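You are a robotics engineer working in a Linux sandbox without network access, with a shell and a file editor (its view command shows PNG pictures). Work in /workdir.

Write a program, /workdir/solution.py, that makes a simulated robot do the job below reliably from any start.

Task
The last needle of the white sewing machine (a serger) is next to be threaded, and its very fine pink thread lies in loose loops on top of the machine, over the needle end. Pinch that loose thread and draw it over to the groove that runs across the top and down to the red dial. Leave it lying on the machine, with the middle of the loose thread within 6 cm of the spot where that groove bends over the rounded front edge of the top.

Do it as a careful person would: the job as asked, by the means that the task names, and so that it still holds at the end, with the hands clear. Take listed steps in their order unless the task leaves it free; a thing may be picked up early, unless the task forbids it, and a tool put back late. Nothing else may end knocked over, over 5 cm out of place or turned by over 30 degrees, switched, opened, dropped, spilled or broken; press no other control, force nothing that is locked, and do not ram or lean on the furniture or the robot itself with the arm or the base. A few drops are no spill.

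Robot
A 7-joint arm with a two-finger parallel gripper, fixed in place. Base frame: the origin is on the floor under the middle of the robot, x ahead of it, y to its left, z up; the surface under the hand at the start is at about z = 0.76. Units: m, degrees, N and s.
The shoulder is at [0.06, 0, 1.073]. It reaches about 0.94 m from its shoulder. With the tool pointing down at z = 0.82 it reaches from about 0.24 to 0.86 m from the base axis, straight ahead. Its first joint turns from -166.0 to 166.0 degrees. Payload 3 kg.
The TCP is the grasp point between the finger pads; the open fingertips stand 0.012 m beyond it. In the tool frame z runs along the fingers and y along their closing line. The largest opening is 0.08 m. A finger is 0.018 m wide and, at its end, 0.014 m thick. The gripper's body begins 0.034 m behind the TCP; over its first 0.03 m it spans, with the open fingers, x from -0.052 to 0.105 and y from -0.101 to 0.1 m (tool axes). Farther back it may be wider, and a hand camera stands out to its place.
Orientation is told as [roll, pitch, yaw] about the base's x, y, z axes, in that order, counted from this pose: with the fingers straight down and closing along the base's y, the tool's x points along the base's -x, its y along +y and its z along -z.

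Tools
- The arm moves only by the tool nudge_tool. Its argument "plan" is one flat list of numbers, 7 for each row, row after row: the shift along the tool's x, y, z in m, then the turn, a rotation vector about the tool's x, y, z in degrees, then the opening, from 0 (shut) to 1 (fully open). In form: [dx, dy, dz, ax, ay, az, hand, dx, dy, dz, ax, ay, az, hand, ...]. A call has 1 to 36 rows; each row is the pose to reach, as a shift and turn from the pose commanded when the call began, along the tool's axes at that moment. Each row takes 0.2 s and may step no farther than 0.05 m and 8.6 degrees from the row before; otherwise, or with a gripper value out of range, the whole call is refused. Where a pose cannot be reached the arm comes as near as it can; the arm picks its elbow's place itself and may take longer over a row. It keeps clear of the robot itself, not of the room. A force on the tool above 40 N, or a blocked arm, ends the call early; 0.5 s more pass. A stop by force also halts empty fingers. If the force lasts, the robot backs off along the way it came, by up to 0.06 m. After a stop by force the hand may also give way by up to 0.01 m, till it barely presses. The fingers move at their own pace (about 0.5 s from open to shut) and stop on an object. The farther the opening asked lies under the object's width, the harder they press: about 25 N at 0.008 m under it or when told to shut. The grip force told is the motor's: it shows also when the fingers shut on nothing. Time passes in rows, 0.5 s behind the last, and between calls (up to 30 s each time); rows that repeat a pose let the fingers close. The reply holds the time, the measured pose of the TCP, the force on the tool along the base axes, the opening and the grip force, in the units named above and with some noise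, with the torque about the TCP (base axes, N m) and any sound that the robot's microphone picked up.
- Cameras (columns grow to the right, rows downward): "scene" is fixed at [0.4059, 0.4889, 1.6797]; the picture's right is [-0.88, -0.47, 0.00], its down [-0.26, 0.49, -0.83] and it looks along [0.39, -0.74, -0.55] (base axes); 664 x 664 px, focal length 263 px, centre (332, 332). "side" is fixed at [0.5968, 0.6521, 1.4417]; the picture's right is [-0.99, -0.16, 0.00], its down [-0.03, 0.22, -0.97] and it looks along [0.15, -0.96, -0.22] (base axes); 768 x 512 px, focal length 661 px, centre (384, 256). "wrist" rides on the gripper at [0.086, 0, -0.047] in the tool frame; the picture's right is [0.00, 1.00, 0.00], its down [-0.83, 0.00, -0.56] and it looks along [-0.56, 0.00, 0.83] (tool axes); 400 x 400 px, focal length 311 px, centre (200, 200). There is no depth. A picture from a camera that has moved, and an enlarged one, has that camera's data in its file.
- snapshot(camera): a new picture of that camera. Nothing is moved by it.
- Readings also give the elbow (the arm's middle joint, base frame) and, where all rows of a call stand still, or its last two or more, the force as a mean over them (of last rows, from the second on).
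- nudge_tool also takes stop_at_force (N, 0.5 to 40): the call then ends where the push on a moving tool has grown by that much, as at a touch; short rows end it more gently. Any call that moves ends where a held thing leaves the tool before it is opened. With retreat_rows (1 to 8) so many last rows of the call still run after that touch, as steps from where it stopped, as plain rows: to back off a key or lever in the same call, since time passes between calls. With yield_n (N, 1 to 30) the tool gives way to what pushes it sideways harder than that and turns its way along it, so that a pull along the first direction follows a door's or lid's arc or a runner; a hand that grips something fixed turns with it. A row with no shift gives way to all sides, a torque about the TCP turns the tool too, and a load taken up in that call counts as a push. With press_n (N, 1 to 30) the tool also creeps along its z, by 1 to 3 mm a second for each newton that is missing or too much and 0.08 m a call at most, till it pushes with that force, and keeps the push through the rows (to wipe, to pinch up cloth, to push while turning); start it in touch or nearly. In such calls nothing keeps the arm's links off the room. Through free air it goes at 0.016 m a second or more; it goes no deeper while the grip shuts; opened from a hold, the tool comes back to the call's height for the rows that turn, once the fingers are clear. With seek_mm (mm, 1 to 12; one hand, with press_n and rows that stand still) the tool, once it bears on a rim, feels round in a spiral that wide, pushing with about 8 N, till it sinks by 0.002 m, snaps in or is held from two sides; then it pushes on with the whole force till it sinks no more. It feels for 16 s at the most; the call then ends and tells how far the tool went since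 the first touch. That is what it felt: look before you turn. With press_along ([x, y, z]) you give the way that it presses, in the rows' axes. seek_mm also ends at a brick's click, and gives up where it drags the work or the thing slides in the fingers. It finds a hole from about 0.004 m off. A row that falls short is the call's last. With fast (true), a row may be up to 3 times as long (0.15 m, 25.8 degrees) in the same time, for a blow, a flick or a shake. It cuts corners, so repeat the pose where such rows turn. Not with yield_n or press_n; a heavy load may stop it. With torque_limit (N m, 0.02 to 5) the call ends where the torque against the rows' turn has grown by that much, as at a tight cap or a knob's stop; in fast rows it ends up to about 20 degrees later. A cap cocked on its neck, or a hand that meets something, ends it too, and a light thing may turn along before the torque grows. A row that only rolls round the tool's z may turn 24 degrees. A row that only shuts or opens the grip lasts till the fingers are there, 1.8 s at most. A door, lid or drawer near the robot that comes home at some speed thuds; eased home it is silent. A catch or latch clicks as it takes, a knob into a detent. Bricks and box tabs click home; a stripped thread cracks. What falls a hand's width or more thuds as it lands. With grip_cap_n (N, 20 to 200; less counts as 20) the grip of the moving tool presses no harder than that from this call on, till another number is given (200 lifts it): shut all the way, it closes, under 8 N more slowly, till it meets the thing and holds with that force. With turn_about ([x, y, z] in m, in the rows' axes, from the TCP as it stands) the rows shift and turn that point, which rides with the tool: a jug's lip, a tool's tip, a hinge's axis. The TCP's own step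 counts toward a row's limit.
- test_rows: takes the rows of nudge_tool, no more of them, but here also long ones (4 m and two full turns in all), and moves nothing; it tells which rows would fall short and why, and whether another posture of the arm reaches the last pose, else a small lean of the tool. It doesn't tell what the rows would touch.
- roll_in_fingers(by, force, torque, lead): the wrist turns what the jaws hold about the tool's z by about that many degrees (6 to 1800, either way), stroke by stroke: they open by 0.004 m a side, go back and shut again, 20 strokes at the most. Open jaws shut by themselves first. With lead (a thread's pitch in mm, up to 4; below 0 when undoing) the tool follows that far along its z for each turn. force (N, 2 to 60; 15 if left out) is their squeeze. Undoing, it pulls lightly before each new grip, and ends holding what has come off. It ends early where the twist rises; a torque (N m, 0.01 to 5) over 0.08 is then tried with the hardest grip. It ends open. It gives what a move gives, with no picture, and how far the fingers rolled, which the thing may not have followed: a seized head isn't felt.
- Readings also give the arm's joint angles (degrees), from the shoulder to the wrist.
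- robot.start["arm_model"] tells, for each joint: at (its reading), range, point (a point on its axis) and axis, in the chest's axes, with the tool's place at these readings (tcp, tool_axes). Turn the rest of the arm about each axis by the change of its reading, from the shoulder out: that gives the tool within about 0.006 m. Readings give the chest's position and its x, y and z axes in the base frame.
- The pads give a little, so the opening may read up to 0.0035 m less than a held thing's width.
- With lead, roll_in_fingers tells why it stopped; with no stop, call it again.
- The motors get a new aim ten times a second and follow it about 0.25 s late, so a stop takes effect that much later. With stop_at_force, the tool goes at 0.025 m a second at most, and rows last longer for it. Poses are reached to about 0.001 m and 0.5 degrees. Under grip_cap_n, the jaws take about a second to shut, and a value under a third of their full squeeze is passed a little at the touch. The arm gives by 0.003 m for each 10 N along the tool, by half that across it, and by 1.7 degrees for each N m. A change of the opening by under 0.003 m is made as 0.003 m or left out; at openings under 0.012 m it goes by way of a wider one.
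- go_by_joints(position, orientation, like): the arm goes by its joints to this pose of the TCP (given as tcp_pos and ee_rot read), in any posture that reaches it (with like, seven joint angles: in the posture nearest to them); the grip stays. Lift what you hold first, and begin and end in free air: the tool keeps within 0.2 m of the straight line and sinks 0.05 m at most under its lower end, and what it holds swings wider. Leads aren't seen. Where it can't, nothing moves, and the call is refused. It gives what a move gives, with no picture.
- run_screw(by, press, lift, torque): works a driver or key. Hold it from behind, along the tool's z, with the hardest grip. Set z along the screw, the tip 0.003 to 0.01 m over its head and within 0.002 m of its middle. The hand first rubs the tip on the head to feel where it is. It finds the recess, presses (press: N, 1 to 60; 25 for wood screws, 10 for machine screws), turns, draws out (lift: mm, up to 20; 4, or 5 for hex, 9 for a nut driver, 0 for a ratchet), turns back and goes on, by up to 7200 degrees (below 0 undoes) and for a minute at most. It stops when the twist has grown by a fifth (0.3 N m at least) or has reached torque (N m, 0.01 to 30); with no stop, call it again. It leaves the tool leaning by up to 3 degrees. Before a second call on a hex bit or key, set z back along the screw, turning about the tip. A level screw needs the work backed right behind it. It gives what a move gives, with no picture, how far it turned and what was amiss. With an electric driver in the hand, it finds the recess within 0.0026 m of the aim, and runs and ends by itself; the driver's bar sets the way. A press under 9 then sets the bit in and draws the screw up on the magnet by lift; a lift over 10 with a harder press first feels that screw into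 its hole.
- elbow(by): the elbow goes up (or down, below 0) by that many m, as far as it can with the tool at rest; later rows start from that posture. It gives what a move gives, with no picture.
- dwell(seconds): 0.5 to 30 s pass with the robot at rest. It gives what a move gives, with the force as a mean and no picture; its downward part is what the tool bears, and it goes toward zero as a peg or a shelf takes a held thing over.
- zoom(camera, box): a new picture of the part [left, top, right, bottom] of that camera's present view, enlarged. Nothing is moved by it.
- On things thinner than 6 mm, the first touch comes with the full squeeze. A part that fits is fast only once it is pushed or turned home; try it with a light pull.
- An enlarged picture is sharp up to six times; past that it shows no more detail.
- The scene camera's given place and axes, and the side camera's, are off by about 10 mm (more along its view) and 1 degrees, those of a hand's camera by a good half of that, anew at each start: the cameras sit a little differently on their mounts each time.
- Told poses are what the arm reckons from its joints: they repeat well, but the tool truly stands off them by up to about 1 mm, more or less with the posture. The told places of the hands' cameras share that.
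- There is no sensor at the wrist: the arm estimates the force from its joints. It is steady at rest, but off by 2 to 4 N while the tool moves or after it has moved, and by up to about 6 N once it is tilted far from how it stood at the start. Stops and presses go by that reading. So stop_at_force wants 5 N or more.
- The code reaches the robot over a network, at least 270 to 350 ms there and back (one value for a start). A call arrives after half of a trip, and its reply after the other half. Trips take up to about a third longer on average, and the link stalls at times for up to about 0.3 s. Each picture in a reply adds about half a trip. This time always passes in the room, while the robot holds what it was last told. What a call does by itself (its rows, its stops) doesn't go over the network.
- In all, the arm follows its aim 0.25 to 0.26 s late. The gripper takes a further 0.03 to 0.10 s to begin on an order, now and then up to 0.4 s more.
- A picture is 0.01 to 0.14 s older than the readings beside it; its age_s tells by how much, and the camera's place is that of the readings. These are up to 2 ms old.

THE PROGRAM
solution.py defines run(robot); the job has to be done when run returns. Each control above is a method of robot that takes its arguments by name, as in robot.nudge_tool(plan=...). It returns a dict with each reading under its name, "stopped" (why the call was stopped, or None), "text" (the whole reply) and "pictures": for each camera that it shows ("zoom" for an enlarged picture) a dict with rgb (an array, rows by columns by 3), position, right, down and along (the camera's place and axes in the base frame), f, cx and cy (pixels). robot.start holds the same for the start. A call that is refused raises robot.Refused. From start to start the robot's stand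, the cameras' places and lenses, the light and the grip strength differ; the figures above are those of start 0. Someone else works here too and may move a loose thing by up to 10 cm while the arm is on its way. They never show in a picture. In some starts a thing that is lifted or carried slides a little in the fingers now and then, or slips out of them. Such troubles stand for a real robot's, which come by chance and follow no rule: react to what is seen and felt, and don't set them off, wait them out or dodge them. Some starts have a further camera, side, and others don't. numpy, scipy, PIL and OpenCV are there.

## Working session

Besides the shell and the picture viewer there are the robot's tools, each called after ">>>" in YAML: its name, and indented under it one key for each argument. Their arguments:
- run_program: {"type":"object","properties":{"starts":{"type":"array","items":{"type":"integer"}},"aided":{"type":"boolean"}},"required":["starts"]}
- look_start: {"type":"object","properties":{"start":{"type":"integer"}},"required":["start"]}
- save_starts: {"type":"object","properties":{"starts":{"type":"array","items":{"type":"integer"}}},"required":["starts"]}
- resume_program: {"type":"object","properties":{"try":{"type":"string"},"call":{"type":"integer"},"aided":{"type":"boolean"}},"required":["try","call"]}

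Start 0 reads:
t: 0.0
tcp_pos: [0.4595, -0.14, 1.3912]
ee_rot: [0.0, 0.0, 0.0]
force: [0.0, 0.0, 0.0]
moment: [0.0, 0.0, 0.0]
opening: 0.0801
grasp_force: 0.1
joint angles: [-13.7, -15.3, -4.3, 87.0, -1.2, 108.2, -18.2]
elbow: [0.0541, -0.0051, 1.3999]
chest position: [-0.0, -0.0001, 1.073]
chest axes: [[1.0, 0.0, 0.0], [0.0, 1.0, 0.0], [0.0, 0.0, 1.0]]
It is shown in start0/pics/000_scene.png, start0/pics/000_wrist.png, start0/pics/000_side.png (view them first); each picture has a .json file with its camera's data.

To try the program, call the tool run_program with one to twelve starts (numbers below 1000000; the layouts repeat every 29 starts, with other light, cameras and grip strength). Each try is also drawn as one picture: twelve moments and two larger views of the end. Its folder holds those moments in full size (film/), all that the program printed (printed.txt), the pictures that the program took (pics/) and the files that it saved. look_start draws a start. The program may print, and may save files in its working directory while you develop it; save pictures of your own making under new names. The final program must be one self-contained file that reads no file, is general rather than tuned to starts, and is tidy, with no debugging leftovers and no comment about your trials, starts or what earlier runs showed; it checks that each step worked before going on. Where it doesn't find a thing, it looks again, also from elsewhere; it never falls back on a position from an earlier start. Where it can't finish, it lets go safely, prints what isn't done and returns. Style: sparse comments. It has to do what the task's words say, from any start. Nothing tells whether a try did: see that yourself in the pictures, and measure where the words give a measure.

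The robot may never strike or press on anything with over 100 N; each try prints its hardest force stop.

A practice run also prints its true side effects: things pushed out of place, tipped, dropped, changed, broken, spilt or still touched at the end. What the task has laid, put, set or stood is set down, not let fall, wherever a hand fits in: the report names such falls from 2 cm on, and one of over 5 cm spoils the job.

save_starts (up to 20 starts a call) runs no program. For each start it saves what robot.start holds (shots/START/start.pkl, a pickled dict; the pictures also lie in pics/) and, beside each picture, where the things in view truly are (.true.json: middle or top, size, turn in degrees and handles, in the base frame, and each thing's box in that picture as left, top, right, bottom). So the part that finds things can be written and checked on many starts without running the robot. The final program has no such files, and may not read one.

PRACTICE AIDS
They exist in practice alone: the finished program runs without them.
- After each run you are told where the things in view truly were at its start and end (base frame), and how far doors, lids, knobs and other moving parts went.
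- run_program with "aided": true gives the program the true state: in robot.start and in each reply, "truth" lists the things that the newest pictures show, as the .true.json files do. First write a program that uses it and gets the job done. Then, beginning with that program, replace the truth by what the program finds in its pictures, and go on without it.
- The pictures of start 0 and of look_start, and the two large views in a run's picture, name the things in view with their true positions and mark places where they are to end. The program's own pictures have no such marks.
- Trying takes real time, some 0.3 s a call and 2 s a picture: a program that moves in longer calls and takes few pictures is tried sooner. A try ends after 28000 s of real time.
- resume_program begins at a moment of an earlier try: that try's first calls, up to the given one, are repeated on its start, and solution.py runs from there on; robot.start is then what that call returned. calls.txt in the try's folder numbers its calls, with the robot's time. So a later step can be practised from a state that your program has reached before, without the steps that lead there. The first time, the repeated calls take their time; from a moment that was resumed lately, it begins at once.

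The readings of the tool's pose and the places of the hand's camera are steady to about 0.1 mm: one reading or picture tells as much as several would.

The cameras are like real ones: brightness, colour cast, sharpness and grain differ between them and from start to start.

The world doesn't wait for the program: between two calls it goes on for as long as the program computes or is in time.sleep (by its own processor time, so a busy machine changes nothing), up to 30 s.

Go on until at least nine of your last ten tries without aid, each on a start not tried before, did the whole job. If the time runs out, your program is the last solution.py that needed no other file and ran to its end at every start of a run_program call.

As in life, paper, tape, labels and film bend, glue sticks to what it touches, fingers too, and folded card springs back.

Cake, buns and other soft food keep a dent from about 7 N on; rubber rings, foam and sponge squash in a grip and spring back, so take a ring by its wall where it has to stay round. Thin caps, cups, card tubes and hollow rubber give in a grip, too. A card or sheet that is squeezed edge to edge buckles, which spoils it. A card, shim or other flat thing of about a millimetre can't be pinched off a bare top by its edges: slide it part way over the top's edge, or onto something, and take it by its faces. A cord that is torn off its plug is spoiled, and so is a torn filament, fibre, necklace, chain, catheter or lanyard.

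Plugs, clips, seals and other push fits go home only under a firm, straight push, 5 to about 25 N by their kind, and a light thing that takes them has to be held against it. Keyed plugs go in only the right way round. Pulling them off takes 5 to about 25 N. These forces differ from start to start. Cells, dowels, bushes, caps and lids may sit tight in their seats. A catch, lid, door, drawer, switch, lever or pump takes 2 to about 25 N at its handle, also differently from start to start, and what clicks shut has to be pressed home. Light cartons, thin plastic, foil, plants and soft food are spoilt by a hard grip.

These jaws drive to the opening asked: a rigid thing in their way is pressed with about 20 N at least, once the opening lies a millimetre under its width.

```bash
cd /workdir; ls -laR . | head -50; cat start0/pics/*.json
```

```text
.:
total 16
drwxr-xr-x  4 agent agent 4096 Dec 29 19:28 .
drwxr-xr-x 22 root  root  4096 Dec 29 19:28 ..
drwxr-xr-x  2 agent agent 4096 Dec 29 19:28 pics
drwxr-xr-x  3 agent agent 4096 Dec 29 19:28 start0

./pics:
total 8
drwxr-xr-x 2 agent agent 4096 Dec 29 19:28 .
drwxr-xr-x 4 agent agent 4096 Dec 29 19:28 ..

./start0:
total 12
drwxr-xr-x 3 agent agent 4096 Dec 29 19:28 .
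drwxr-xr-x 4 agent agent 4096 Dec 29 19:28 ..
drwxr-xr-x 2 agent agent 4096 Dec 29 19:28 pics

./start0/pics:
total 1432
drwxr-xr-x 2 agent agent   4096 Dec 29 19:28 .
drwxr-xr-x 3 agent agent   4096 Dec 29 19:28 ..
-rw-r--r-- 1 agent agent    199 Jan  1  1970 000_scene.json
-rw-r--r-- 1 agent agent 666419 Jan  1  1970 000_scene.png
-rw-r--r-- 1 agent agent    199 Jan  1  1970 000_side.json
-rw-r--r-- 1 agent agent 560483 Jan  1  1970 000_side.png
-rw-r--r-- 1 agent agent    196 Jan  1  1970 000_wrist.json
-rw-r--r-- 1 agent agent 216825 Jan  1  1970 000_wrist.png
{"position": [0.4059, 0.4889, 1.6797], "right": [-0.8822, -0.4709, 0.0], "down": [-0.2599, 0.4868, -0.8339], "along": [0.3927, -0.7357, -0.5519], "f": 262.8, "cx": 332.0, "cy": 332.0, "age_s": 0.044}{"position": [0.5968, 0.6521, 1.4417], "right": [-0.9878, -0.1559, 0.0], "down": [-0.0349, 0.2211, -0.9746], "along": [0.1519, -0.9627, -0.2238], "f": 661.1, "cx": 384.0, "cy": 256.0, "age_s": 0.025}{"position": [0.3731, -0.1394, 1.4384], "right": [0.0008, 1.0, -0.0009], "down": [0.827, -0.0002, 0.5623], "along": [0.5623, -0.0012, -0.827], "f": 310.6, "cx": 200.0, "cy": 200.0, "age_s": 0.024}
```

View /workdir/start0/pics/000_scene.png

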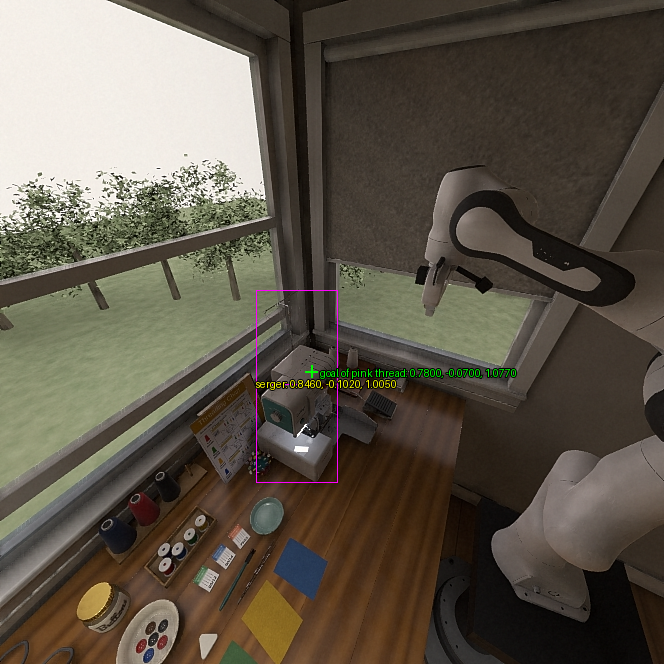

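View /workdir/start0/pics/000_wrist.png

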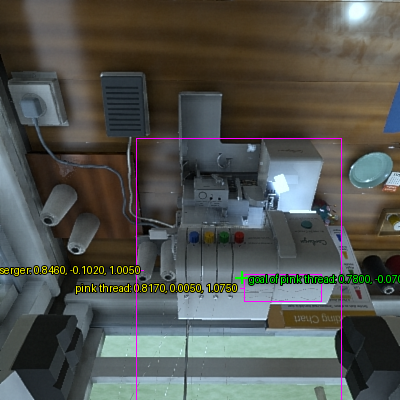

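View /workdir/start0/pics/000_side.png

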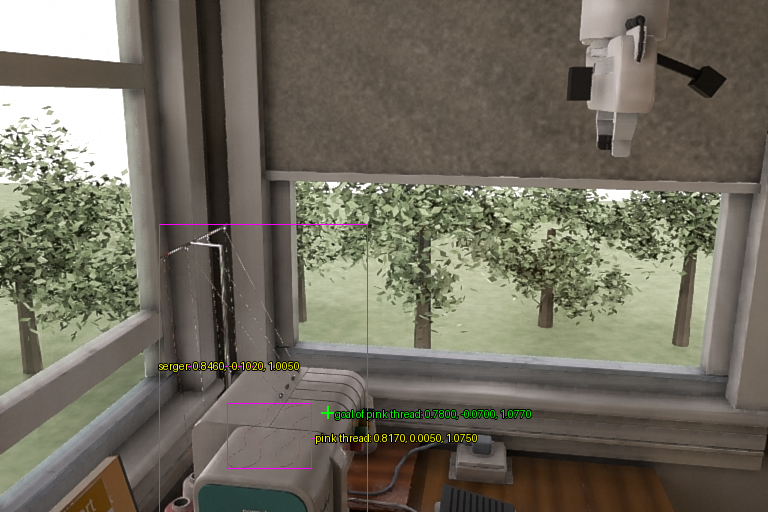

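>>> save_starts:
  starts: [0,1,2,3,4,5,6,7,8,9,10,11,12,13,14,15,16,17,18,19]

```text
shots/0: start.pkl, pics/000_scene.true.json, pics/000_wrist.true.json, pics/000_side.true.json
shots/1: start.pkl, pics/000_scene.true.json, pics/000_wrist.true.json, pics/000_side.true.json
shots/2: start.pkl, pics/000_scene.true.json, pics/000_wrist.true.json, pics/000_side.true.json
shots/3: start.pkl, pics/000_scene.true.json, pics/000_wrist.true.json, pics/000_side.true.json
shots/4: start.pkl, pics/000_scene.true.json, pics/000_wrist.true.json, pics/000_side.true.json
shots/5: start.pkl, pics/000_scene.true.json, pics/000_wrist.true.json, pics/000_side.true.json
shots/6: start.pkl, pics/000_scene.true.json, pics/000_wrist.true.json, pics/000_side.true.json
shots/7: start.pkl, pics/000_scene.true.json, pics/000_wrist.true.json, pics/000_side.true.json
shots/8: start.pkl, pics/000_scene.true.json, pics/000_wrist.true.json, pics/000_side.true.json
shots/9: start.pkl, pics/000_scene.true.json, pics/000_wrist.true.json, pics/000_side.true.json
shots/10: start.pkl, pics/000_scene.true.json, pics/000_wrist.true.json, pics/000_side.true.json
shots/11: start.pkl, pics/000_scene.true.json, pics/000_wrist.true.json, pics/000_side.true.json
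shots/12: start.pkl, pics/000_scene.true.json, pics/000_wrist.true.json, pics/000_side.true.json
shots/13: start.pkl, pics/000_scene.true.json, pics/000_wrist.true.json, pics/000_side.true.json
shots/14: start.pkl, pics/000_scene.true.json, pics/000_wrist.true.json, pics/000_side.true.json
shots/15: start.pkl, pics/000_scene.true.json, pics/000_wrist.true.json, pics/000_side.true.json
shots/16: start.pkl, pics/000_scene.true.json, pics/000_wrist.true.json, pics/000_side.true.json
shots/17: start.pkl, pics/000_scene.true.json, pics/000_wrist.true.json, pics/000_side.true.json
shots/18: start.pkl, pics/000_scene.true.json, pics/000_wrist.true.json, pics/000_side.true.json
shots/19: start.pkl, pics/000_scene.true.json, pics/000_wrist.true.json, pics/000_side.true.json
```

>>> look_start:
  start: 1

```text
t: 0.0
tcp_pos: [0.4088, 0.1102, 1.4364]
ee_rot: [0.0, 0.0, 0.0]
force: [0.0, 0.0, 0.0]
moment: [0.0, 0.0, 0.0]
opening: 0.0799
grasp_force: 0.1
joint angles: [9.0, -19.9, 5.7, 83.2, 2.2, 116.5, 15.3]
elbow: [0.0291, 0.0031, 1.3979]
chest position: [-0.0, 0.0, 1.073]
chest axes: [[1.0, 0.0, 0.0], [0.0, 1.0, 0.0], [0.0, 0.0, 1.0]]
pictures: runs/002_start1/pics/000_scene.png, runs/002_start1/pics/000_wrist.png, runs/002_start1/pics/000_side.png
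```

>>> save_starts:
  starts: [20,21,22,23,24,25,26,27,28,29,30,31,32,33,34,35,36,37,38,39]

```text
shots/20: start.pkl, pics/000_scene.true.json, pics/000_wrist.true.json, pics/000_side.true.json
shots/21: start.pkl, pics/000_scene.true.json, pics/000_wrist.true.json, pics/000_side.true.json
shots/22: start.pkl, pics/000_scene.true.json, pics/000_wrist.true.json, pics/000_side.true.json
shots/23: start.pkl, pics/000_scene.true.json, pics/000_wrist.true.json, pics/000_side.true.json
shots/24: start.pkl, pics/000_scene.true.json, pics/000_wrist.true.json, pics/000_side.true.json
shots/25: start.pkl, pics/000_scene.true.json, pics/000_wrist.true.json, pics/000_side.true.json
shots/26: start.pkl, pics/000_scene.true.json, pics/000_wrist.true.json, pics/000_side.true.json
shots/27: start.pkl, pics/000_scene.true.json, pics/000_wrist.true.json, pics/000_side.true.json
shots/28: start.pkl, pics/000_scene.true.json, pics/000_wrist.true.json, pics/000_side.true.json
shots/29: start.pkl, pics/000_scene.true.json, pics/000_wrist.true.json, pics/000_side.true.json
shots/30: start.pkl, pics/000_scene.true.json, pics/000_wrist.true.json, pics/000_side.true.json
shots/31: start.pkl, pics/000_scene.true.json, pics/000_wrist.true.json, pics/000_side.true.json
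shots/32: start.pkl, pics/000_scene.true.json, pics/000_wrist.true.json, pics/000_side.true.json
shots/33: start.pkl, pics/000_scene.true.json, pics/000_wrist.true.json, pics/000_side.true.json
shots/34: start.pkl, pics/000_scene.true.json, pics/000_wrist.true.json, pics/000_side.true.json
shots/35: start.pkl, pics/000_scene.true.json, pics/000_wrist.true.json, pics/000_side.true.json
shots/36: start.pkl, pics/000_scene.true.json, pics/000_wrist.true.json, pics/000_side.true.json
shots/37: start.pkl, pics/000_scene.true.json, pics/000_wrist.true.json, pics/000_side.true.json
shots/38: start.pkl, pics/000_scene.true.json, pics/000_wrist.true.json, pics/000_side.true.json
shots/39: start.pkl, pics/000_scene.true.json, pics/000_wrist.true.json, pics/000_side.true.json
```

```bash
cd /workdir; cat shots/0/pics/000_wrist.true.json; echo; cat shots/0/pics/000_side.true.json; echo; python3 -c "
import pickle
s=pickle.load(open('shots/0/start.pkl','rb'))
for k,v in s.items():
    if k=='pictures':
        for c,p in v.items(): print(c,{a:(b if a!='rgb' else b.shape) for a,b in p.items()})
    else: print(k,v)
"; nproc; free -g; python3 -V; pip list 2>/dev/null
```

```text
{"time_s": 0.0, "things": [{"name": "pink thread", "centre": [0.817, 0.005, 1.075], "corners": [[0.838, -0.085, 1.078], [0.842, 0.075, 1.075], [0.784, 0.065, 1.075], [0.796, -0.061, 1.075]], "top_z": 1.078, "box": [244, 274, 321, 301]}, {"name": "serger", "centre": [0.846, -0.102, 1.005], "size": [0.432, 0.359, 0.489], "yaw": -90.0, "tilt": 0, "foot_top_z": [0.76, 1.249], "box": [136, 138, 341, 400]}]}
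{"time_s": 0.0, "things": [{"name": "pink thread", "centre": [0.817, 0.005, 1.075], "corners": [[0.838, -0.085, 1.078], [0.842, 0.075, 1.075], [0.784, 0.065, 1.075], [0.796, -0.061, 1.075]], "top_z": 1.078, "box": [227, 403, 311, 468]}, {"name": "serger", "centre": [0.846, -0.102, 1.005], "size": [0.432, 0.359, 0.489], "yaw": -90.0, "tilt": 0, "foot_top_z": [0.76, 1.249], "box": [159, 224, 367, 512]}]}
stopped None
text t: 0.0
tcp_pos: [0.4595, -0.14, 1.3912]
ee_rot: [0.0, 0.0, 0.0]
force: [0.0, 0.0, 0.0]
moment: [0.0, 0.0, 0.0]
opening: 0.0801
grasp_force: 0.1
joint angles: [-13.7, -15.3, -4.3, 87.0, -1.2, 108.2, -18.2]
elbow: [0.0541, -0.0051, 1.3999]
chest position: [-0.0, -0.0001, 1.073]
chest axes: [[1.0, 0.0, 0.0], [0.0, 1.0, 0.0], [0.0, 0.0, 1.0]]
t 0.0
tcp_pos [0.4595, -0.14, 1.3912]
ee_rot [0.0, 0.0, 0.0]
force [0.0, 0.0, 0.0]
moment [0.0, 0.0, 0.0]
opening 0.0801
grasp_force 0.1
joint angles [-13.7, -15.3, -4.3, 87.0, -1.2, 108.2, -18.2]
elbow [0.0541, -0.0051, 1.3999]
chest position [-0.0, -0.0001, 1.073]
chest axes [[1.0, 0.0, 0.0], [0.0, 1.0, 0.0], [0.0, 0.0, 1.0]]
scene {'position': array([0.4059, 0.4889, 1.6797]), 'right': array([-0.8822, -0.4709,  0.    ]), 'down': array([-0.2599,  0.4868, -0.8339]), 'along': array([ 0.3927, -0.7357, -0.5519]), 'f': 262.8, 'cx': 332.0, 'cy': 332.0, 'age_s': 0.044, 'rgb': (664, 664, 3)}
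wrist {'position': array([ 0.3731, -0.1394,  1.4384]), 'right': array([ 8.e-04,  1.e+00, -9.e-04]), 'down': array([ 8.270e-01, -2.000e-04,  5.623e-01]), 'along': array([ 0.5623, -0.0012, -0.827 ]), 'f': 310.6, 'cx': 200.0, 'cy': 200.0, 'age_s': 0.024, 'rgb': (400, 400, 3)}
side {'position': array([0.5968, 0.6521, 1.4417]), 'right': array([-0.9878, -0.1559,  0.    ]), 'down': array([-0.0349,  0.2211, -0.9746]), 'along': array([ 0.1519, -0.9627, -0.2238]), 'f': 661.1, 'cx': 384.0, 'cy': 256.0, 'age_s': 0.025, 'rgb': (512, 768, 3)}
arm_model {'at': [-13.68, -15.33, -4.3, 87.04, -1.18, 108.23, -18.2], 'range': [[-164.0, 164.0], [-99.0, 99.0], [-164.0, 164.0], [6.0, 174.0], [-164.0, 164.0], [-33.0, 179.0], [-209.0, 119.0]], 'point': [[0.06, 0.0, 0.0], [0.06, 0.0, 0.0], [-0.0212, 0.0198, 0.3048], [0.0545, -0.005, 0.3265], [0.3758, -0.1125, 0.5251], [0.3758, -0.1125, 0.5251], [0.4595, -0.14, 0.4181]], 'axis': [[0.0, 0.0, 1.0], [0.2365, 0.9716, 0.0], [-0.2569, 0.0625, 0.9644], [0.3061, 0.9518, 0.0198], [0.9022, -0.2967, 0.3131], [0.3123, 0.95, 0.0003], [0.0005, 0.0001, -1.0]], 'slides': [False, False, False, False, False, False, False], 'tcp': [0.4595, -0.14, 0.3181], 'tool_axes': [[-1.0, 0.0, -0.0005], [0.0, 1.0, 0.0001], [0.0005, 0.0001, -1.0]]}
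2
               total        used        free      shared  buff/cache   available
Mem:               3           0           3           0           0           3
Swap:              0           0           0
Python 3.13.15
```

View /workdir/runs/002_start1/pics/000_wrist.png

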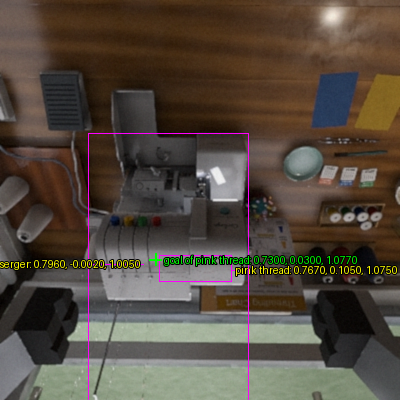

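```bash
cd /workdir; cat > tab.py <<'E'
import pickle,json,numpy as np
for i in range(40):
    s=pickle.load(open(f'shots/{i}/start.pkl','rb'))
    th={}
    import glob
    for f in glob.glob(f'shots/{i}/pics/*.true.json'):
        for t in json.load(open(f))['things']: th[t['name']]=t
    se=th.get('serger'); p=th.get('pink thread')
    print(i,s['tcp_pos'],s['ee_rot'],list(s['pictures']),round(s['pictures']['wrist']['f']),se and (se['centre'],se['yaw']),p and p['centre'],p and np.round(np.array(p['centre'])-se['centre'],3), [k for k in th if k not in('serger','pink thread')], s['chest position'])
E
python3 tab.py
python3 - <<'E'
from PIL import Image
import pickle
ims=[pickle.load(open(f'/workdir/shots/{i}/start.pkl','rb'))['pictures']['wrist']['rgb'] for i in range(30)]
import numpy as np
print(set(i.shape for i in ims))
for k in range(2):
    M=np.vstack([np.hstack(ims[k*15+r*5:k*15+r*5+5]) for r in range(3)])
    Image.fromarray(M).save(f'/workdir/pics/w{k}.png')
E
```

```text
0 [0.4595, -0.14, 1.3912] [0.0, 0.0, 0.0] ['scene', 'wrist', 'side'] 311 ([0.846, -0.102, 1.005], -90.0) [0.817, 0.005, 1.075] [-0.029  0.107  0.07 ] [] [-0.0, -0.0001, 1.073]
1 [0.4088, 0.1102, 1.4364] [0.0, 0.0, 0.0] ['scene', 'wrist', 'side'] 311 ([0.796, -0.002, 1.005], -90.0) [0.767, 0.105, 1.075] [-0.029  0.107  0.07 ] [] [-0.0, 0.0, 1.073]
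2 [0.3801, -0.2658, 1.4248] [0.1, -0.2, 0.0] ['scene', 'wrist', 'side'] 311 ([0.796, -0.052, 1.005], -90.0) [0.767, 0.055, 1.075] [-0.029  0.107  0.07 ] [] [-0.0002, -0.0001, 1.0731]
3 [0.4606, 0.1144, 1.3929] [0.0, 0.0, 0.0] ['scene', 'wrist', 'side'] 311 ([0.846, -0.102, 1.005], -90.0) [0.817, 0.005, 1.075] [-0.029  0.107  0.07 ] [] [-0.0001, 0.0002, 1.073]
4 [0.4105, -0.0032, 1.4599] [0.0, -0.1, 0.0] ['scene', 'wrist', 'side'] 311 ([0.796, -0.002, 1.005], -90.0) [0.767, 0.105, 1.075] [-0.029  0.107  0.07 ] [] [0.0, 0.0, 1.0729]
5 [0.329, 0.2447, 1.4218] [0.1, 0.1, -0.1] ['scene', 'wrist', 'side'] 311 ([0.795, -0.052, 1.005], -90.0) [0.767, 0.055, 1.075] [-0.028  0.107  0.07 ] [] [-0.0, 0.0001, 1.0729]
6 [0.3498, -0.2148, 1.4439] [0.0, 0.0, 0.0] ['scene', 'wrist', 'side'] 311 ([0.845, -0.102, 1.005], -90.0) [0.817, 0.005, 1.075] [-0.028  0.107  0.07 ] [] [-0.0001, -0.0001, 1.0731]
7 [0.2404, 0.2344, 1.4627] [0.0, 0.1, 0.0] ['scene', 'wrist', 'side'] 311 ([0.796, -0.002, 1.005], -90.0) [0.767, 0.105, 1.075] [-0.029  0.107  0.07 ] [] [-0.0002, -0.0, 1.073]
8 [0.3358, 0.0061, 1.4775] [0.0, -0.1, 0.0] ['scene', 'wrist', 'side'] 311 ([0.796, -0.052, 1.005], -90.0) [0.767, 0.055, 1.075] [-0.029  0.107  0.07 ] [] [0.0003, 0.0, 1.073]
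9 [0.2893, -0.2914, 1.4478] [-0.1, -0.1, 0.0] ['scene', 'wrist', 'side'] 311 ([0.845, -0.102, 1.005], -90.0) [0.817, 0.005, 1.075] [-0.028  0.107  0.07 ] [] [0.0001, -0.0001, 1.0729]
10 [0.3381, 0.2325, 1.4395] [0.0, 0.0, 0.0] ['scene', 'wrist', 'side'] 311 ([0.796, -0.002, 1.005], -90.0) [0.767, 0.105, 1.075] [-0.029  0.107  0.07 ] [] [0.0, -0.0, 1.0729]
11 [0.3936, -0.0176, 1.3907] [0.0, 0.0, 0.0] ['scene', 'wrist', 'side'] 311 ([0.796, -0.052, 1.005], -90.0) [0.767, 0.055, 1.075] [-0.029  0.107  0.07 ] [] [0.0, -0.0001, 1.0729]
12 [0.3453, -0.3406, 1.3998] [0.0, 0.0, -0.1] ['scene', 'wrist', 'side'] 311 ([0.846, -0.102, 1.005], -90.0) [0.817, 0.005, 1.075] [-0.029  0.107  0.07 ] [] [0.0001, -0.0001, 1.0731]
13 [0.4087, 0.262, 1.4056] [0.0, 0.0, 0.1] ['scene', 'wrist', 'side'] 311 ([0.796, -0.002, 1.005], -90.0) [0.767, 0.105, 1.075] [-0.029  0.107  0.07 ] [] [-0.0, -0.0001, 1.0729]
14 [0.3946, -0.1133, 1.4377] [0.0, 0.0, 0.0] ['scene', 'wrist', 'side'] 311 ([0.796, -0.052, 1.005], -90.0) [0.767, 0.055, 1.075] [-0.029  0.107  0.07 ] [] [-0.0002, 0.0001, 1.0729]
15 [0.3403, 0.2434, 1.4538] [0.0, 0.0, 0.1] ['scene', 'wrist', 'side'] 311 ([0.845, -0.102, 1.005], -90.0) [0.817, 0.005, 1.075] [-0.028  0.107  0.07 ] [] [-0.0001, -0.0001, 1.0731]
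16 [0.2851, -0.1766, 1.4591] [0.2, -0.1, -0.1] ['scene', 'wrist', 'side'] 311 ([0.796, -0.002, 1.005], -90.0) [0.767, 0.105, 1.075] [-0.029  0.107  0.07 ] [] [-0.0001, -0.0, 1.0729]
17 [0.3986, -0.0972, 1.457] [0.0, 0.0, 0.0] ['scene', 'wrist', 'side'] 311 ([0.795, -0.052, 1.005], -90.0) [0.767, 0.055, 1.075] [-0.028  0.107  0.07 ] [] [-0.0001, -0.0, 1.0731]
18 [0.3978, 0.1016, 1.4207] [0.1, 0.1, 0.1] ['scene', 'wrist', 'side'] 311 ([0.846, -0.102, 1.005], -90.0) [0.817, 0.005, 1.075] [-0.029  0.107  0.07 ] [] [-0.0001, 0.0, 1.073]
19 [0.3347, -0.0267, 1.4885] [0.0, 0.0, 0.0] ['scene', 'wrist', 'side'] 311 ([0.796, -0.002, 1.005], -90.0) [0.767, 0.105, 1.075] [-0.029  0.107  0.07 ] [] [-0.0, -0.0, 1.0731]
20 [0.3517, -0.3341, 1.3617] [0.0, 0.0, 0.0] ['scene', 'wrist', 'side'] 311 ([0.795, -0.052, 1.005], -90.0) [0.767, 0.055, 1.075] [-0.028  0.107  0.07 ] [] [0.0001, 0.0001, 1.0729]
21 [0.3658, -0.1596, 1.4501] [0.2, 0.0, 0.1] ['scene', 'wrist', 'side'] 311 ([0.796, -0.002, 1.005], -90.0) [0.767, 0.105, 1.075] [-0.029  0.107  0.07 ] [] [-0.0, -0.0001, 1.073]
22 [0.3394, -0.2312, 1.4403] [0.0, 0.0, 0.0] ['scene', 'wrist', 'side'] 311 ([0.795, -0.052, 1.005], -90.0) [0.767, 0.055, 1.075] [-0.028  0.107  0.07 ] [] [0.0, -0.0, 1.0729]
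23 [0.4152, -0.1773, 1.3876] [0.0, 0.0, 0.0] ['scene', 'wrist', 'side'] 311 ([0.796, -0.052, 1.005], -90.0) [0.767, 0.055, 1.075] [-0.029  0.107  0.07 ] [] [-0.0001, 0.0001, 1.0729]
24 [0.4641, -0.1412, 1.3968] [0.0, 0.0, 0.0] ['scene', 'wrist', 'side'] 311 ([0.796, -0.052, 1.005], -90.0) [0.767, 0.055, 1.075] [-0.029  0.107  0.07 ] ['blue tension dial', 'yellow tension dial', 'green tension dial'] [-0.0002, 0.0, 1.0729]
25 [0.3157, -0.114, 1.4706] [0.0, 0.0, 0.0] ['scene', 'wrist', 'side'] 311 ([0.795, -0.052, 1.005], -90.0) [0.767, 0.055, 1.075] [-0.028  0.107  0.07 ] [] [0.0002, -0.0001, 1.0728]
26 [0.4481, 0.109, 1.3886] [0.0, 0.0, 0.0] ['scene', 'wrist', 'side'] 311 ([0.795, -0.052, 1.005], -90.0) [0.767, 0.055, 1.075] [-0.028  0.107  0.07 ] [] [0.0001, 0.0, 1.0729]
27 [0.3357, -0.0131, 1.4668] [0.0, -0.1, 0.0] ['scene', 'wrist', 'side'] 311 ([0.796, -0.052, 1.005], -90.0) [0.767, 0.055, 1.075] [-0.029  0.107  0.07 ] [] [0.0002, 0.0002, 1.073]
28 [0.3451, 0.2225, 1.4501] [0.0, 0.0, 0.0] ['scene', 'wrist', 'side'] 311 ([0.796, -0.052, 1.005], -90.0) [0.767, 0.055, 1.075] [-0.029  0.107  0.07 ] [] [0.0, 0.0, 1.0731]
29 [0.3047, 0.2618, 1.4021] [0.0, 0.0, 0.0] ['scene', 'wrist', 'side'] 311 ([0.846, -0.102, 1.005], -90.0) [0.817, 0.005, 1.075] [-0.029  0.107  0.07 ] [] [-0.0001, -0.0, 1.0729]
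30 [0.352, 0.2118, 1.4556] [0.0, 0.0, 0.0] ['scene', 'wrist', 'side'] 311 ([0.796, -0.002, 1.005], -90.0) [0.767, 0.105, 1.075] [-0.029  0.107  0.07 ] [] [0.0001, 0.0001, 1.073]
31 [0.4022, 0.0814, 1.4476] [0.0, 0.0, -0.1] ['scene', 'wrist', 'side'] 311 ([0.796, -0.052, 1.005], -90.0) [0.767, 0.055, 1.075] [-0.029  0.107  0.07 ] [] [-0.0, -0.0, 1.0732]
32 [0.3797, -0.1553, 1.4374] [0.1, -0.3, -0.1] ['scene', 'wrist', 'side'] 311 ([0.845, -0.102, 1.005], -90.0) [0.817, 0.005, 1.075] [-0.028  0.107  0.07 ] [] [0.0002, -0.0001, 1.0732]
33 [0.4299, 0.2243, 1.3887] [-0.1, 0.0, 0.1] ['scene', 'wrist', 'side'] 311 ([0.796, -0.002, 1.005], -90.0) [0.767, 0.105, 1.075] [-0.029  0.107  0.07 ] [] [0.0001, 0.0001, 1.073]
34 [0.2839, 0.1792, 1.4676] [0.0, 0.0, 0.0] ['scene', 'wrist', 'side'] 311 ([0.795, -0.052, 1.005], -90.0) [0.767, 0.055, 1.075] [-0.028  0.107  0.07 ] [] [-0.0001, -0.0001, 1.073]
35 [0.395, -0.1113, 1.439] [0.0, 0.0, -0.1] ['scene', 'wrist', 'side'] 311 ([0.846, -0.102, 1.005], -90.0) [0.817, 0.005, 1.075] [-0.029  0.107  0.07 ] [] [-0.0001, -0.0001, 1.073]
36 [0.4044, -0.0597, 1.4121] [0.0, 0.0, 0.0] ['scene', 'wrist', 'side'] 311 ([0.796, -0.002, 1.005], -90.0) [0.767, 0.105, 1.075] [-0.029  0.107  0.07 ] [] [0.0001, 0.0001, 1.073]
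37 [0.3292, -0.0655, 1.4832] [0.0, 0.0, -0.1] ['scene', 'wrist', 'side'] 311 ([0.795, -0.052, 1.005], -90.0) [0.767, 0.055, 1.075] [-0.028  0.107  0.07 ] [] [0.0001, -0.0001, 1.073]
38 [0.3095, 0.2311, 1.4535] [0.0, 0.2, -0.1] ['scene', 'wrist', 'side'] 311 ([0.846, -0.102, 1.005], -90.0) [0.817, 0.005, 1.075] [-0.029  0.107  0.07 ] [] [-0.0002, -0.0001, 1.0731]
39 [0.3955, -0.1047, 1.4326] [0.0, 0.1, 0.0] ['scene', 'wrist', 'side'] 311 ([0.796, -0.002, 1.005], -90.0) [0.767, 0.105, 1.075] [-0.029  0.107  0.07 ] [] [-0.0001, -0.0001, 1.073]
{(400, 400, 3)}
```

View /workdir/pics/w0.png

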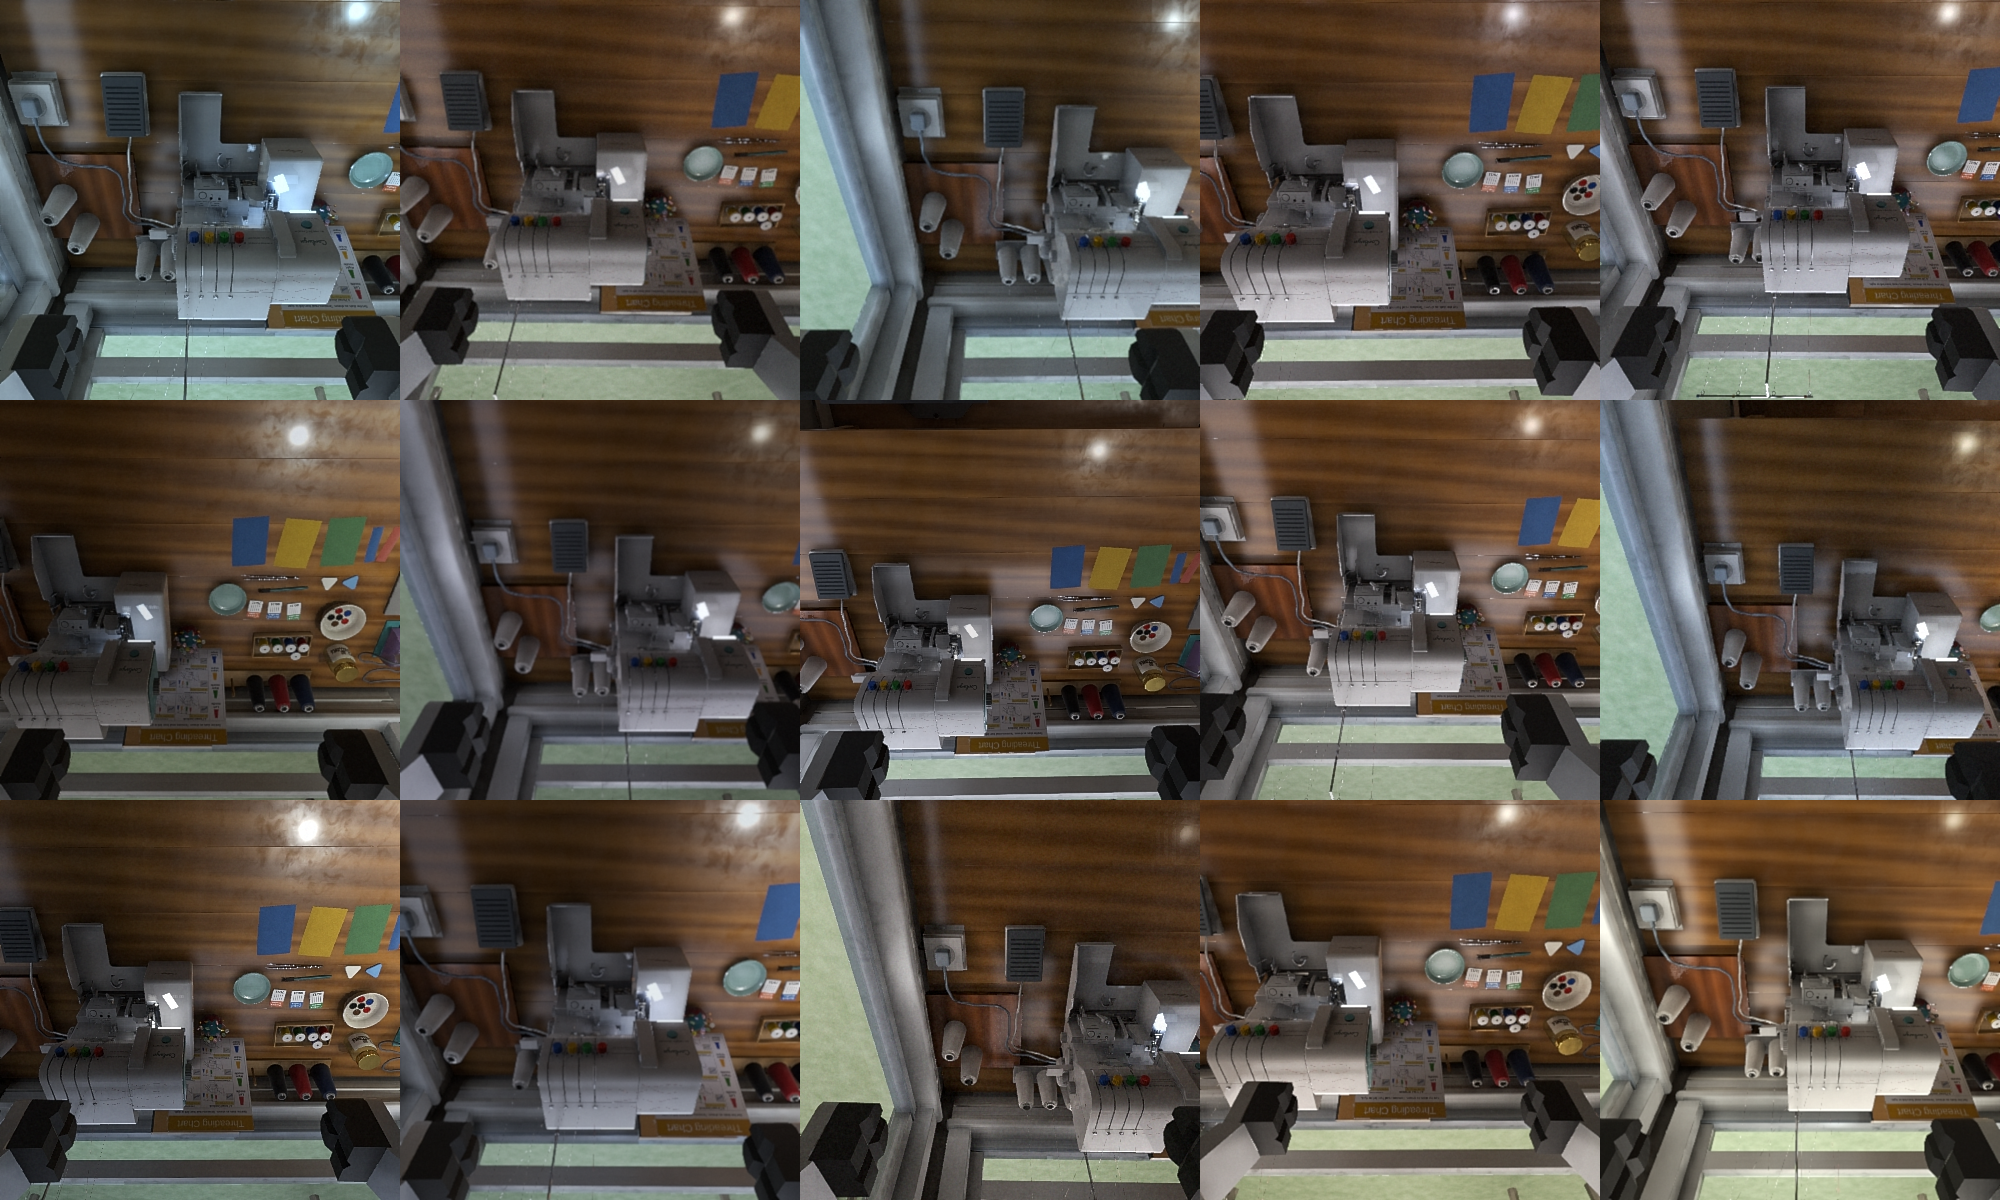

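View /workdir/pics/w1.png

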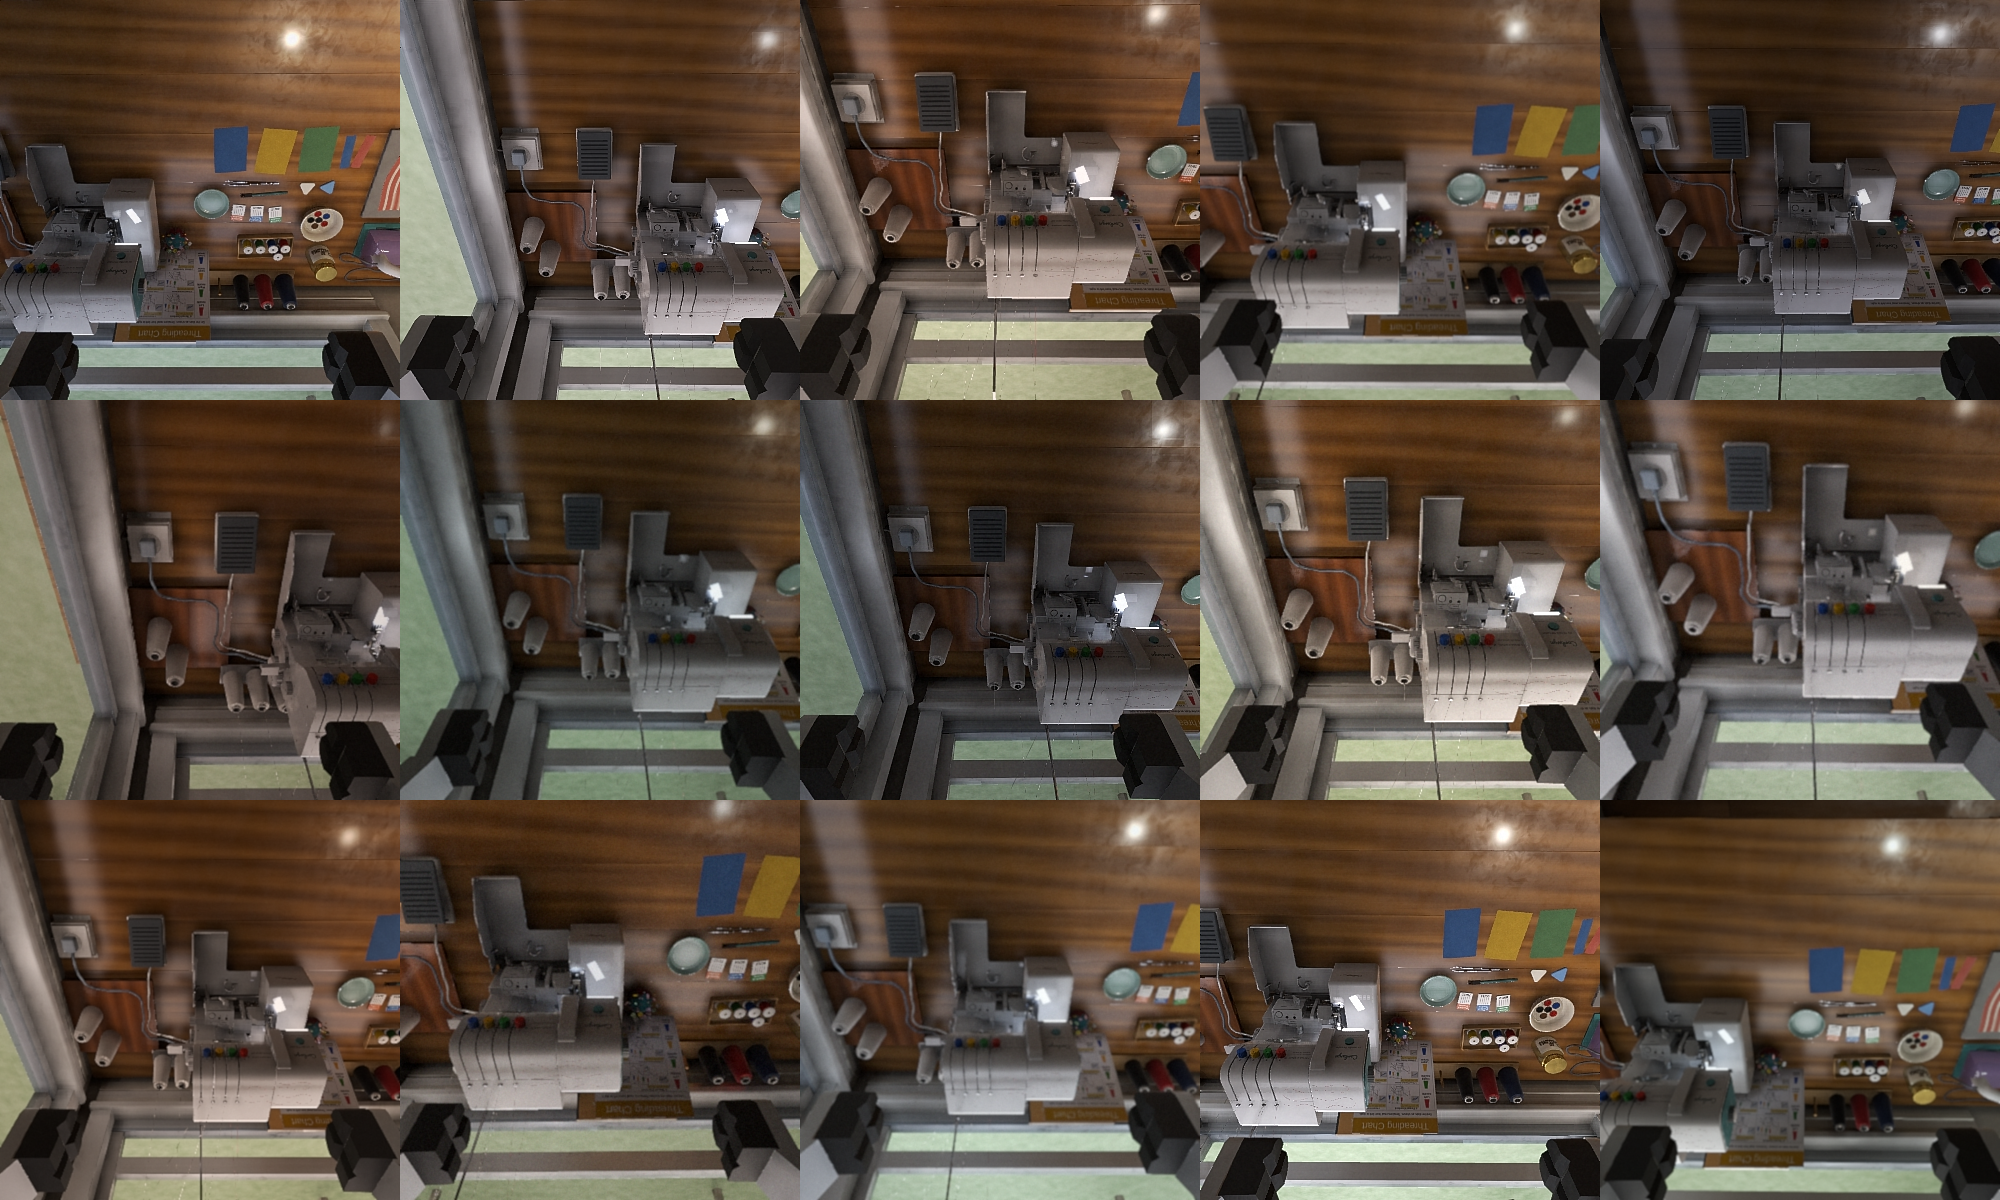

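```bash
cd /workdir; cat > lib.py <<'E'
import numpy as np, cv2, pickle
from scipy.spatial.transform import Rotation as Rot
R0 = np.diag([-1.0, 1.0, -1.0])
def rot(rpy): return Rot.from_euler('xyz', rpy, degrees=True).as_matrix() @ R0
class Arm:
    def __init__(s, robot):
        s.r = robot; s.last = robot.start
        s.p = np.array(s.last['tcp_pos'], float); s.R = rot(s.last['ee_rot']); s.g = 1.0
    def rows(s, p, R, g, step=0.04, turn=7, n=None):
        d = s.R.T @ (np.array(p) - s.p); w = Rot.from_matrix(s.R.T @ R).as_rotvec(degrees=True)
        n = n or max(1, int(np.ceil(max(np.linalg.norm(d) / step, np.linalg.norm(w) / turn))))
        return [float(v) for k in range(1, n + 1) for v in (*(d * k / n), *(w * k / n), g)]
    def go(s, p, R=None, g=None, step=0.04, hold=0, **kw):
        R = s.R if R is None else R; g = s.g if g is None else g
        plan = s.rows(p, R, g, step); plan += plan[-7:] * hold
        s.last = s.r.nudge_tool(plan=plan, **kw); s.g = g
        if s.last['stopped']:
            s.p = np.array(s.last['tcp_pos'], float); s.R = R
        else:
            s.p = np.array(p, float); s.R = R
        print('go', np.round(p, 4), '->', s.last['text'].replace('\n', ' | '))
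        return s.last
def proj(c, P):
    d = np.asarray(P) - c['position']
    z = d @ c['along']
    return np.stack([c['cx'] + c['f'] * (d @ c['right']) / z, c['cy'] + c['f'] * (d @ c['down']) / z], -1)
def thing(rep, name):
    return [t for t in rep['truth'] if t['name'] == name][0]
E
cat > e1.py <<'E'
def run(robot):
    a = Arm(robot)
    print(robot.start['truth'])
    c = np.array([0.817, 0.005, 1.075])
    out = []
    for p, rpy in [(c + [-0.12, -0.03, 0.16], [0, 0, 0]), (c + [-0.06, -0.02, 0.08], [0, 0, 0]), (c + [-0.03, -0.02, 0.08], [0, -15, 0])]:
        print(robot.test_rows(plan=a.rows(p, rot(rpy), 1, n=1))['text'])
        r = a.go(p, rot(rpy))
        print(r.keys(), r['pictures'].keys())
        out.append(r)
        out.append(robot.zoom(camera='wrist', box=[100, 100, 300, 300]))
        print(out[-1]['text'], {k: v for k, v in out[-1]['pictures']['zoom'].items() if k != 'rgb'}, out[-1]['pictures']['zoom']['rgb'].shape)
    out.append(robot.zoom(camera='wrist', box=[0, 0, 400, 400]))
    out.append(robot.zoom(camera='side', box=[150, 200, 400, 500]))
    pickle.dump(out, open('out.pkl', 'wb'))
E
cat lib.py e1.py > solution.py
```

```text
(no output)
```

>>> run_program:
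  starts: [0]
  aided: true

```text
start 0: the program ran to its end; ended at 10 s after 11 calls; force stops 0; side effects: none; picture: runs/004_start0/film.png
truly, at the start (base frame, m): pink thread middle [0.817, 0.005, 1.075]; serger middle [0.846, -0.102, 1.005], turned -90.0 degrees
truly, at the end (base frame, m): pink thread middle [0.817, 0.005, 1.075]; serger middle [0.846, -0.102, 1.005], turned -90.0 degrees; mast thread middle [0.912, -0.088, 1.158]; red tension dial middle [0.741, -0.072, 1.026], turned to -0.0 degrees (shut -60.0, open 60.0); green tension dial middle [0.741, -0.098, 1.026], turned to -0.0 degrees (shut -60.0, open 60.0); mast thread middle [0.912, -0.133, 1.158]; yellow tension dial middle [0.741, -0.125, 1.026], turned to -0.0 degrees (shut -60.0, open 60.0); foot pressure dial middle [0.808, 0.107, 1.018], turned to -0.0 degrees (shut -60.0, open 60.0); blue tension dial middle [0.741, -0.151, 1.026], turned to -0.0 degrees (shut -60.0, open 60.0); mast thread middle [0.912, -0.179, 1.158]; feed thread middle [0.973, -0.09, 1.066]; mast thread middle [0.912, -0.225, 1.158]; feed thread middle [0.976, -0.155, 1.066]; feed thread middle [0.973, -0.22, 1.066]; feed thread middle [0.976, -0.284, 1.066]; workbook middle [0.977, 0.119, 0.897], turned -90.0 degrees
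truly, parts that move: red tension dial turns from -60 (shut) to 60 (open) degrees: -0 at the start, -0 to -0 on the way, -0 at the end; green tension dial turns from -60 (shut) to 60 (open) degrees: -0 at the start, -0 to -0 on the way, -0 at the end; yellow tension dial turns from -60 (shut) to 60 (open) degrees: -0 at the start, -0 to -0 on the way, -0 at the end; blue tension dial turns from -60 (shut) to 60 (open) degrees: -0 at the start, -0 to -0 on the way, -0 at the end; needle air button slides from 0 (shut) to 3 (open) mm: -0 at the start, -0 to -0 on the way, -0 at the end; foot pressure dial turns from -60 (shut) to 60 (open) degrees: -0 at the start, -0 to -0 on the way, -0 at the end; stitch width dial turns from -60 (shut) to 60 (open) degrees: 0 at the start, 0 to 0 on the way, 0 at the end; presser foot slides from -1 (shut) to 5 (open) mm: -0 at the start, -0 to -0 on the way, -0 at the end
ng', 'grasp_force', 'joint angles', 'elbow', "joints allow a turn about the tool's z of", 'chest position', 'chest axes', 'truth', 'pictures']) dict_keys([])
2.00 times; it has an f, cx and cy of its own {'position': array([ 0.6103, -0.0244,  1.2824]), 'right': array([ 6.e-04,  1.e+00, -7.e-04]), 'down': array([ 8.272e-01, -1.000e-04,  5.620e-01]), 'along': array([ 0.562 , -0.0009, -0.8272]), 'f': 621.2, 'cx': 200.0, 'cy': 200.0, 'age_s': 0.047} (400, 400, 3)
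every row is in reach
go [ 0.757 -0.015  1.155] -> t: 5.5 | tcp_pos: [0.7571, -0.0147, 1.1549] | ee_rot: [0.0, 0.0, 0.0] | force: [0.1, -1.9, 0.7] | moment: [0.46, -0.11, 0.08] | opening: 0.0801 | grasp_force: 0.0 | joint angles: [-4.1, 27.6, 4.1, 67.7, -1.9, 84.8, -0.3] | elbow: [0.279, -0.01, 1.3149] | joints allow a turn about the tool's z of: [120.0, -220.0] | chest position: [0.0001, -0.0001, 1.073] | chest axes: [[1.0, 0.0, -0.0001], [0.0, 1.0, 0.0], [0.0001, 0.0, 1.0]]
dict_keys(['stopped', 'text', 't', 'tcp_pos', 'ee_rot', 'force', 'moment', 'opening', 'grasp_force', 'joint angles', 'elbow', "joints allow a turn about the tool's z of", 'chest position', 'chest axes', 'truth', 'pictures']) dict_keys([])
2.00 times; it has an f, cx and cy of its own {'position': array([ 0.6708, -0.0143,  1.2024]), 'right': array([ 9.e-04,  1.e+00, -6.e-04]), 'down': array([ 8.270e-01, -4.000e-04,  5.621e-01]), 'along': array([ 0.5621, -0.001 , -0.827 ]), 'f': 621.2, 'cx': 200.0, 'cy': 200.0, 'age_s': 0.043} (400, 400, 3)
every row is in reach
go [ 0.787 -0.015  1.155] -> t: 7.9 | tcp_pos: [0.7865, -0.0147, 1.156] | ee_rot: [-0.1, -15.2, 0.0] | force: [-0.1, -0.5, 3.0] | moment: [0.33, -0.11, 0.04] | opening: 0.0801 | grasp_force: 0.0 | joint angles: [-4.5, 22.0, 4.2, 80.5, -1.6, 62.3, -0.3] | elbow: [0.2549, -0.009, 1.3348] | joints allow a turn about the tool's z of: [120.0, -220.0] | chest position: [-0.0, -0.0001, 1.073] | chest axes: [[1.0, 0.0, 0.0], [0.0, 1.0, 0.0], [0.0, 0.0, 1.0]]
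dict_keys(['stopped', 'text', 't', 'tcp_pos', 'ee_rot', 'force', 'moment', 'opening', 'grasp_force', 'joint angles', 'elbow', "joints allow a turn about the tool's z of", 'chest position', 'chest axes', 'truth', 'pictures']) dict_keys([])
2.00 times; it has an f, cx and cy of its own {'position': array([ 0.6906, -0.0142,  1.1786]), 'right': array([ 5.e-04,  1.e+00, -3.e-03]), 'down': array([0.6513, 0.002 , 0.7588]), 'along': array([ 0.7588, -0.0024, -0.6513]), 'f': 621.2, 'cx': 200.0, 'cy': 200.0, 'age_s': 0.025} (400, 400, 3)
```

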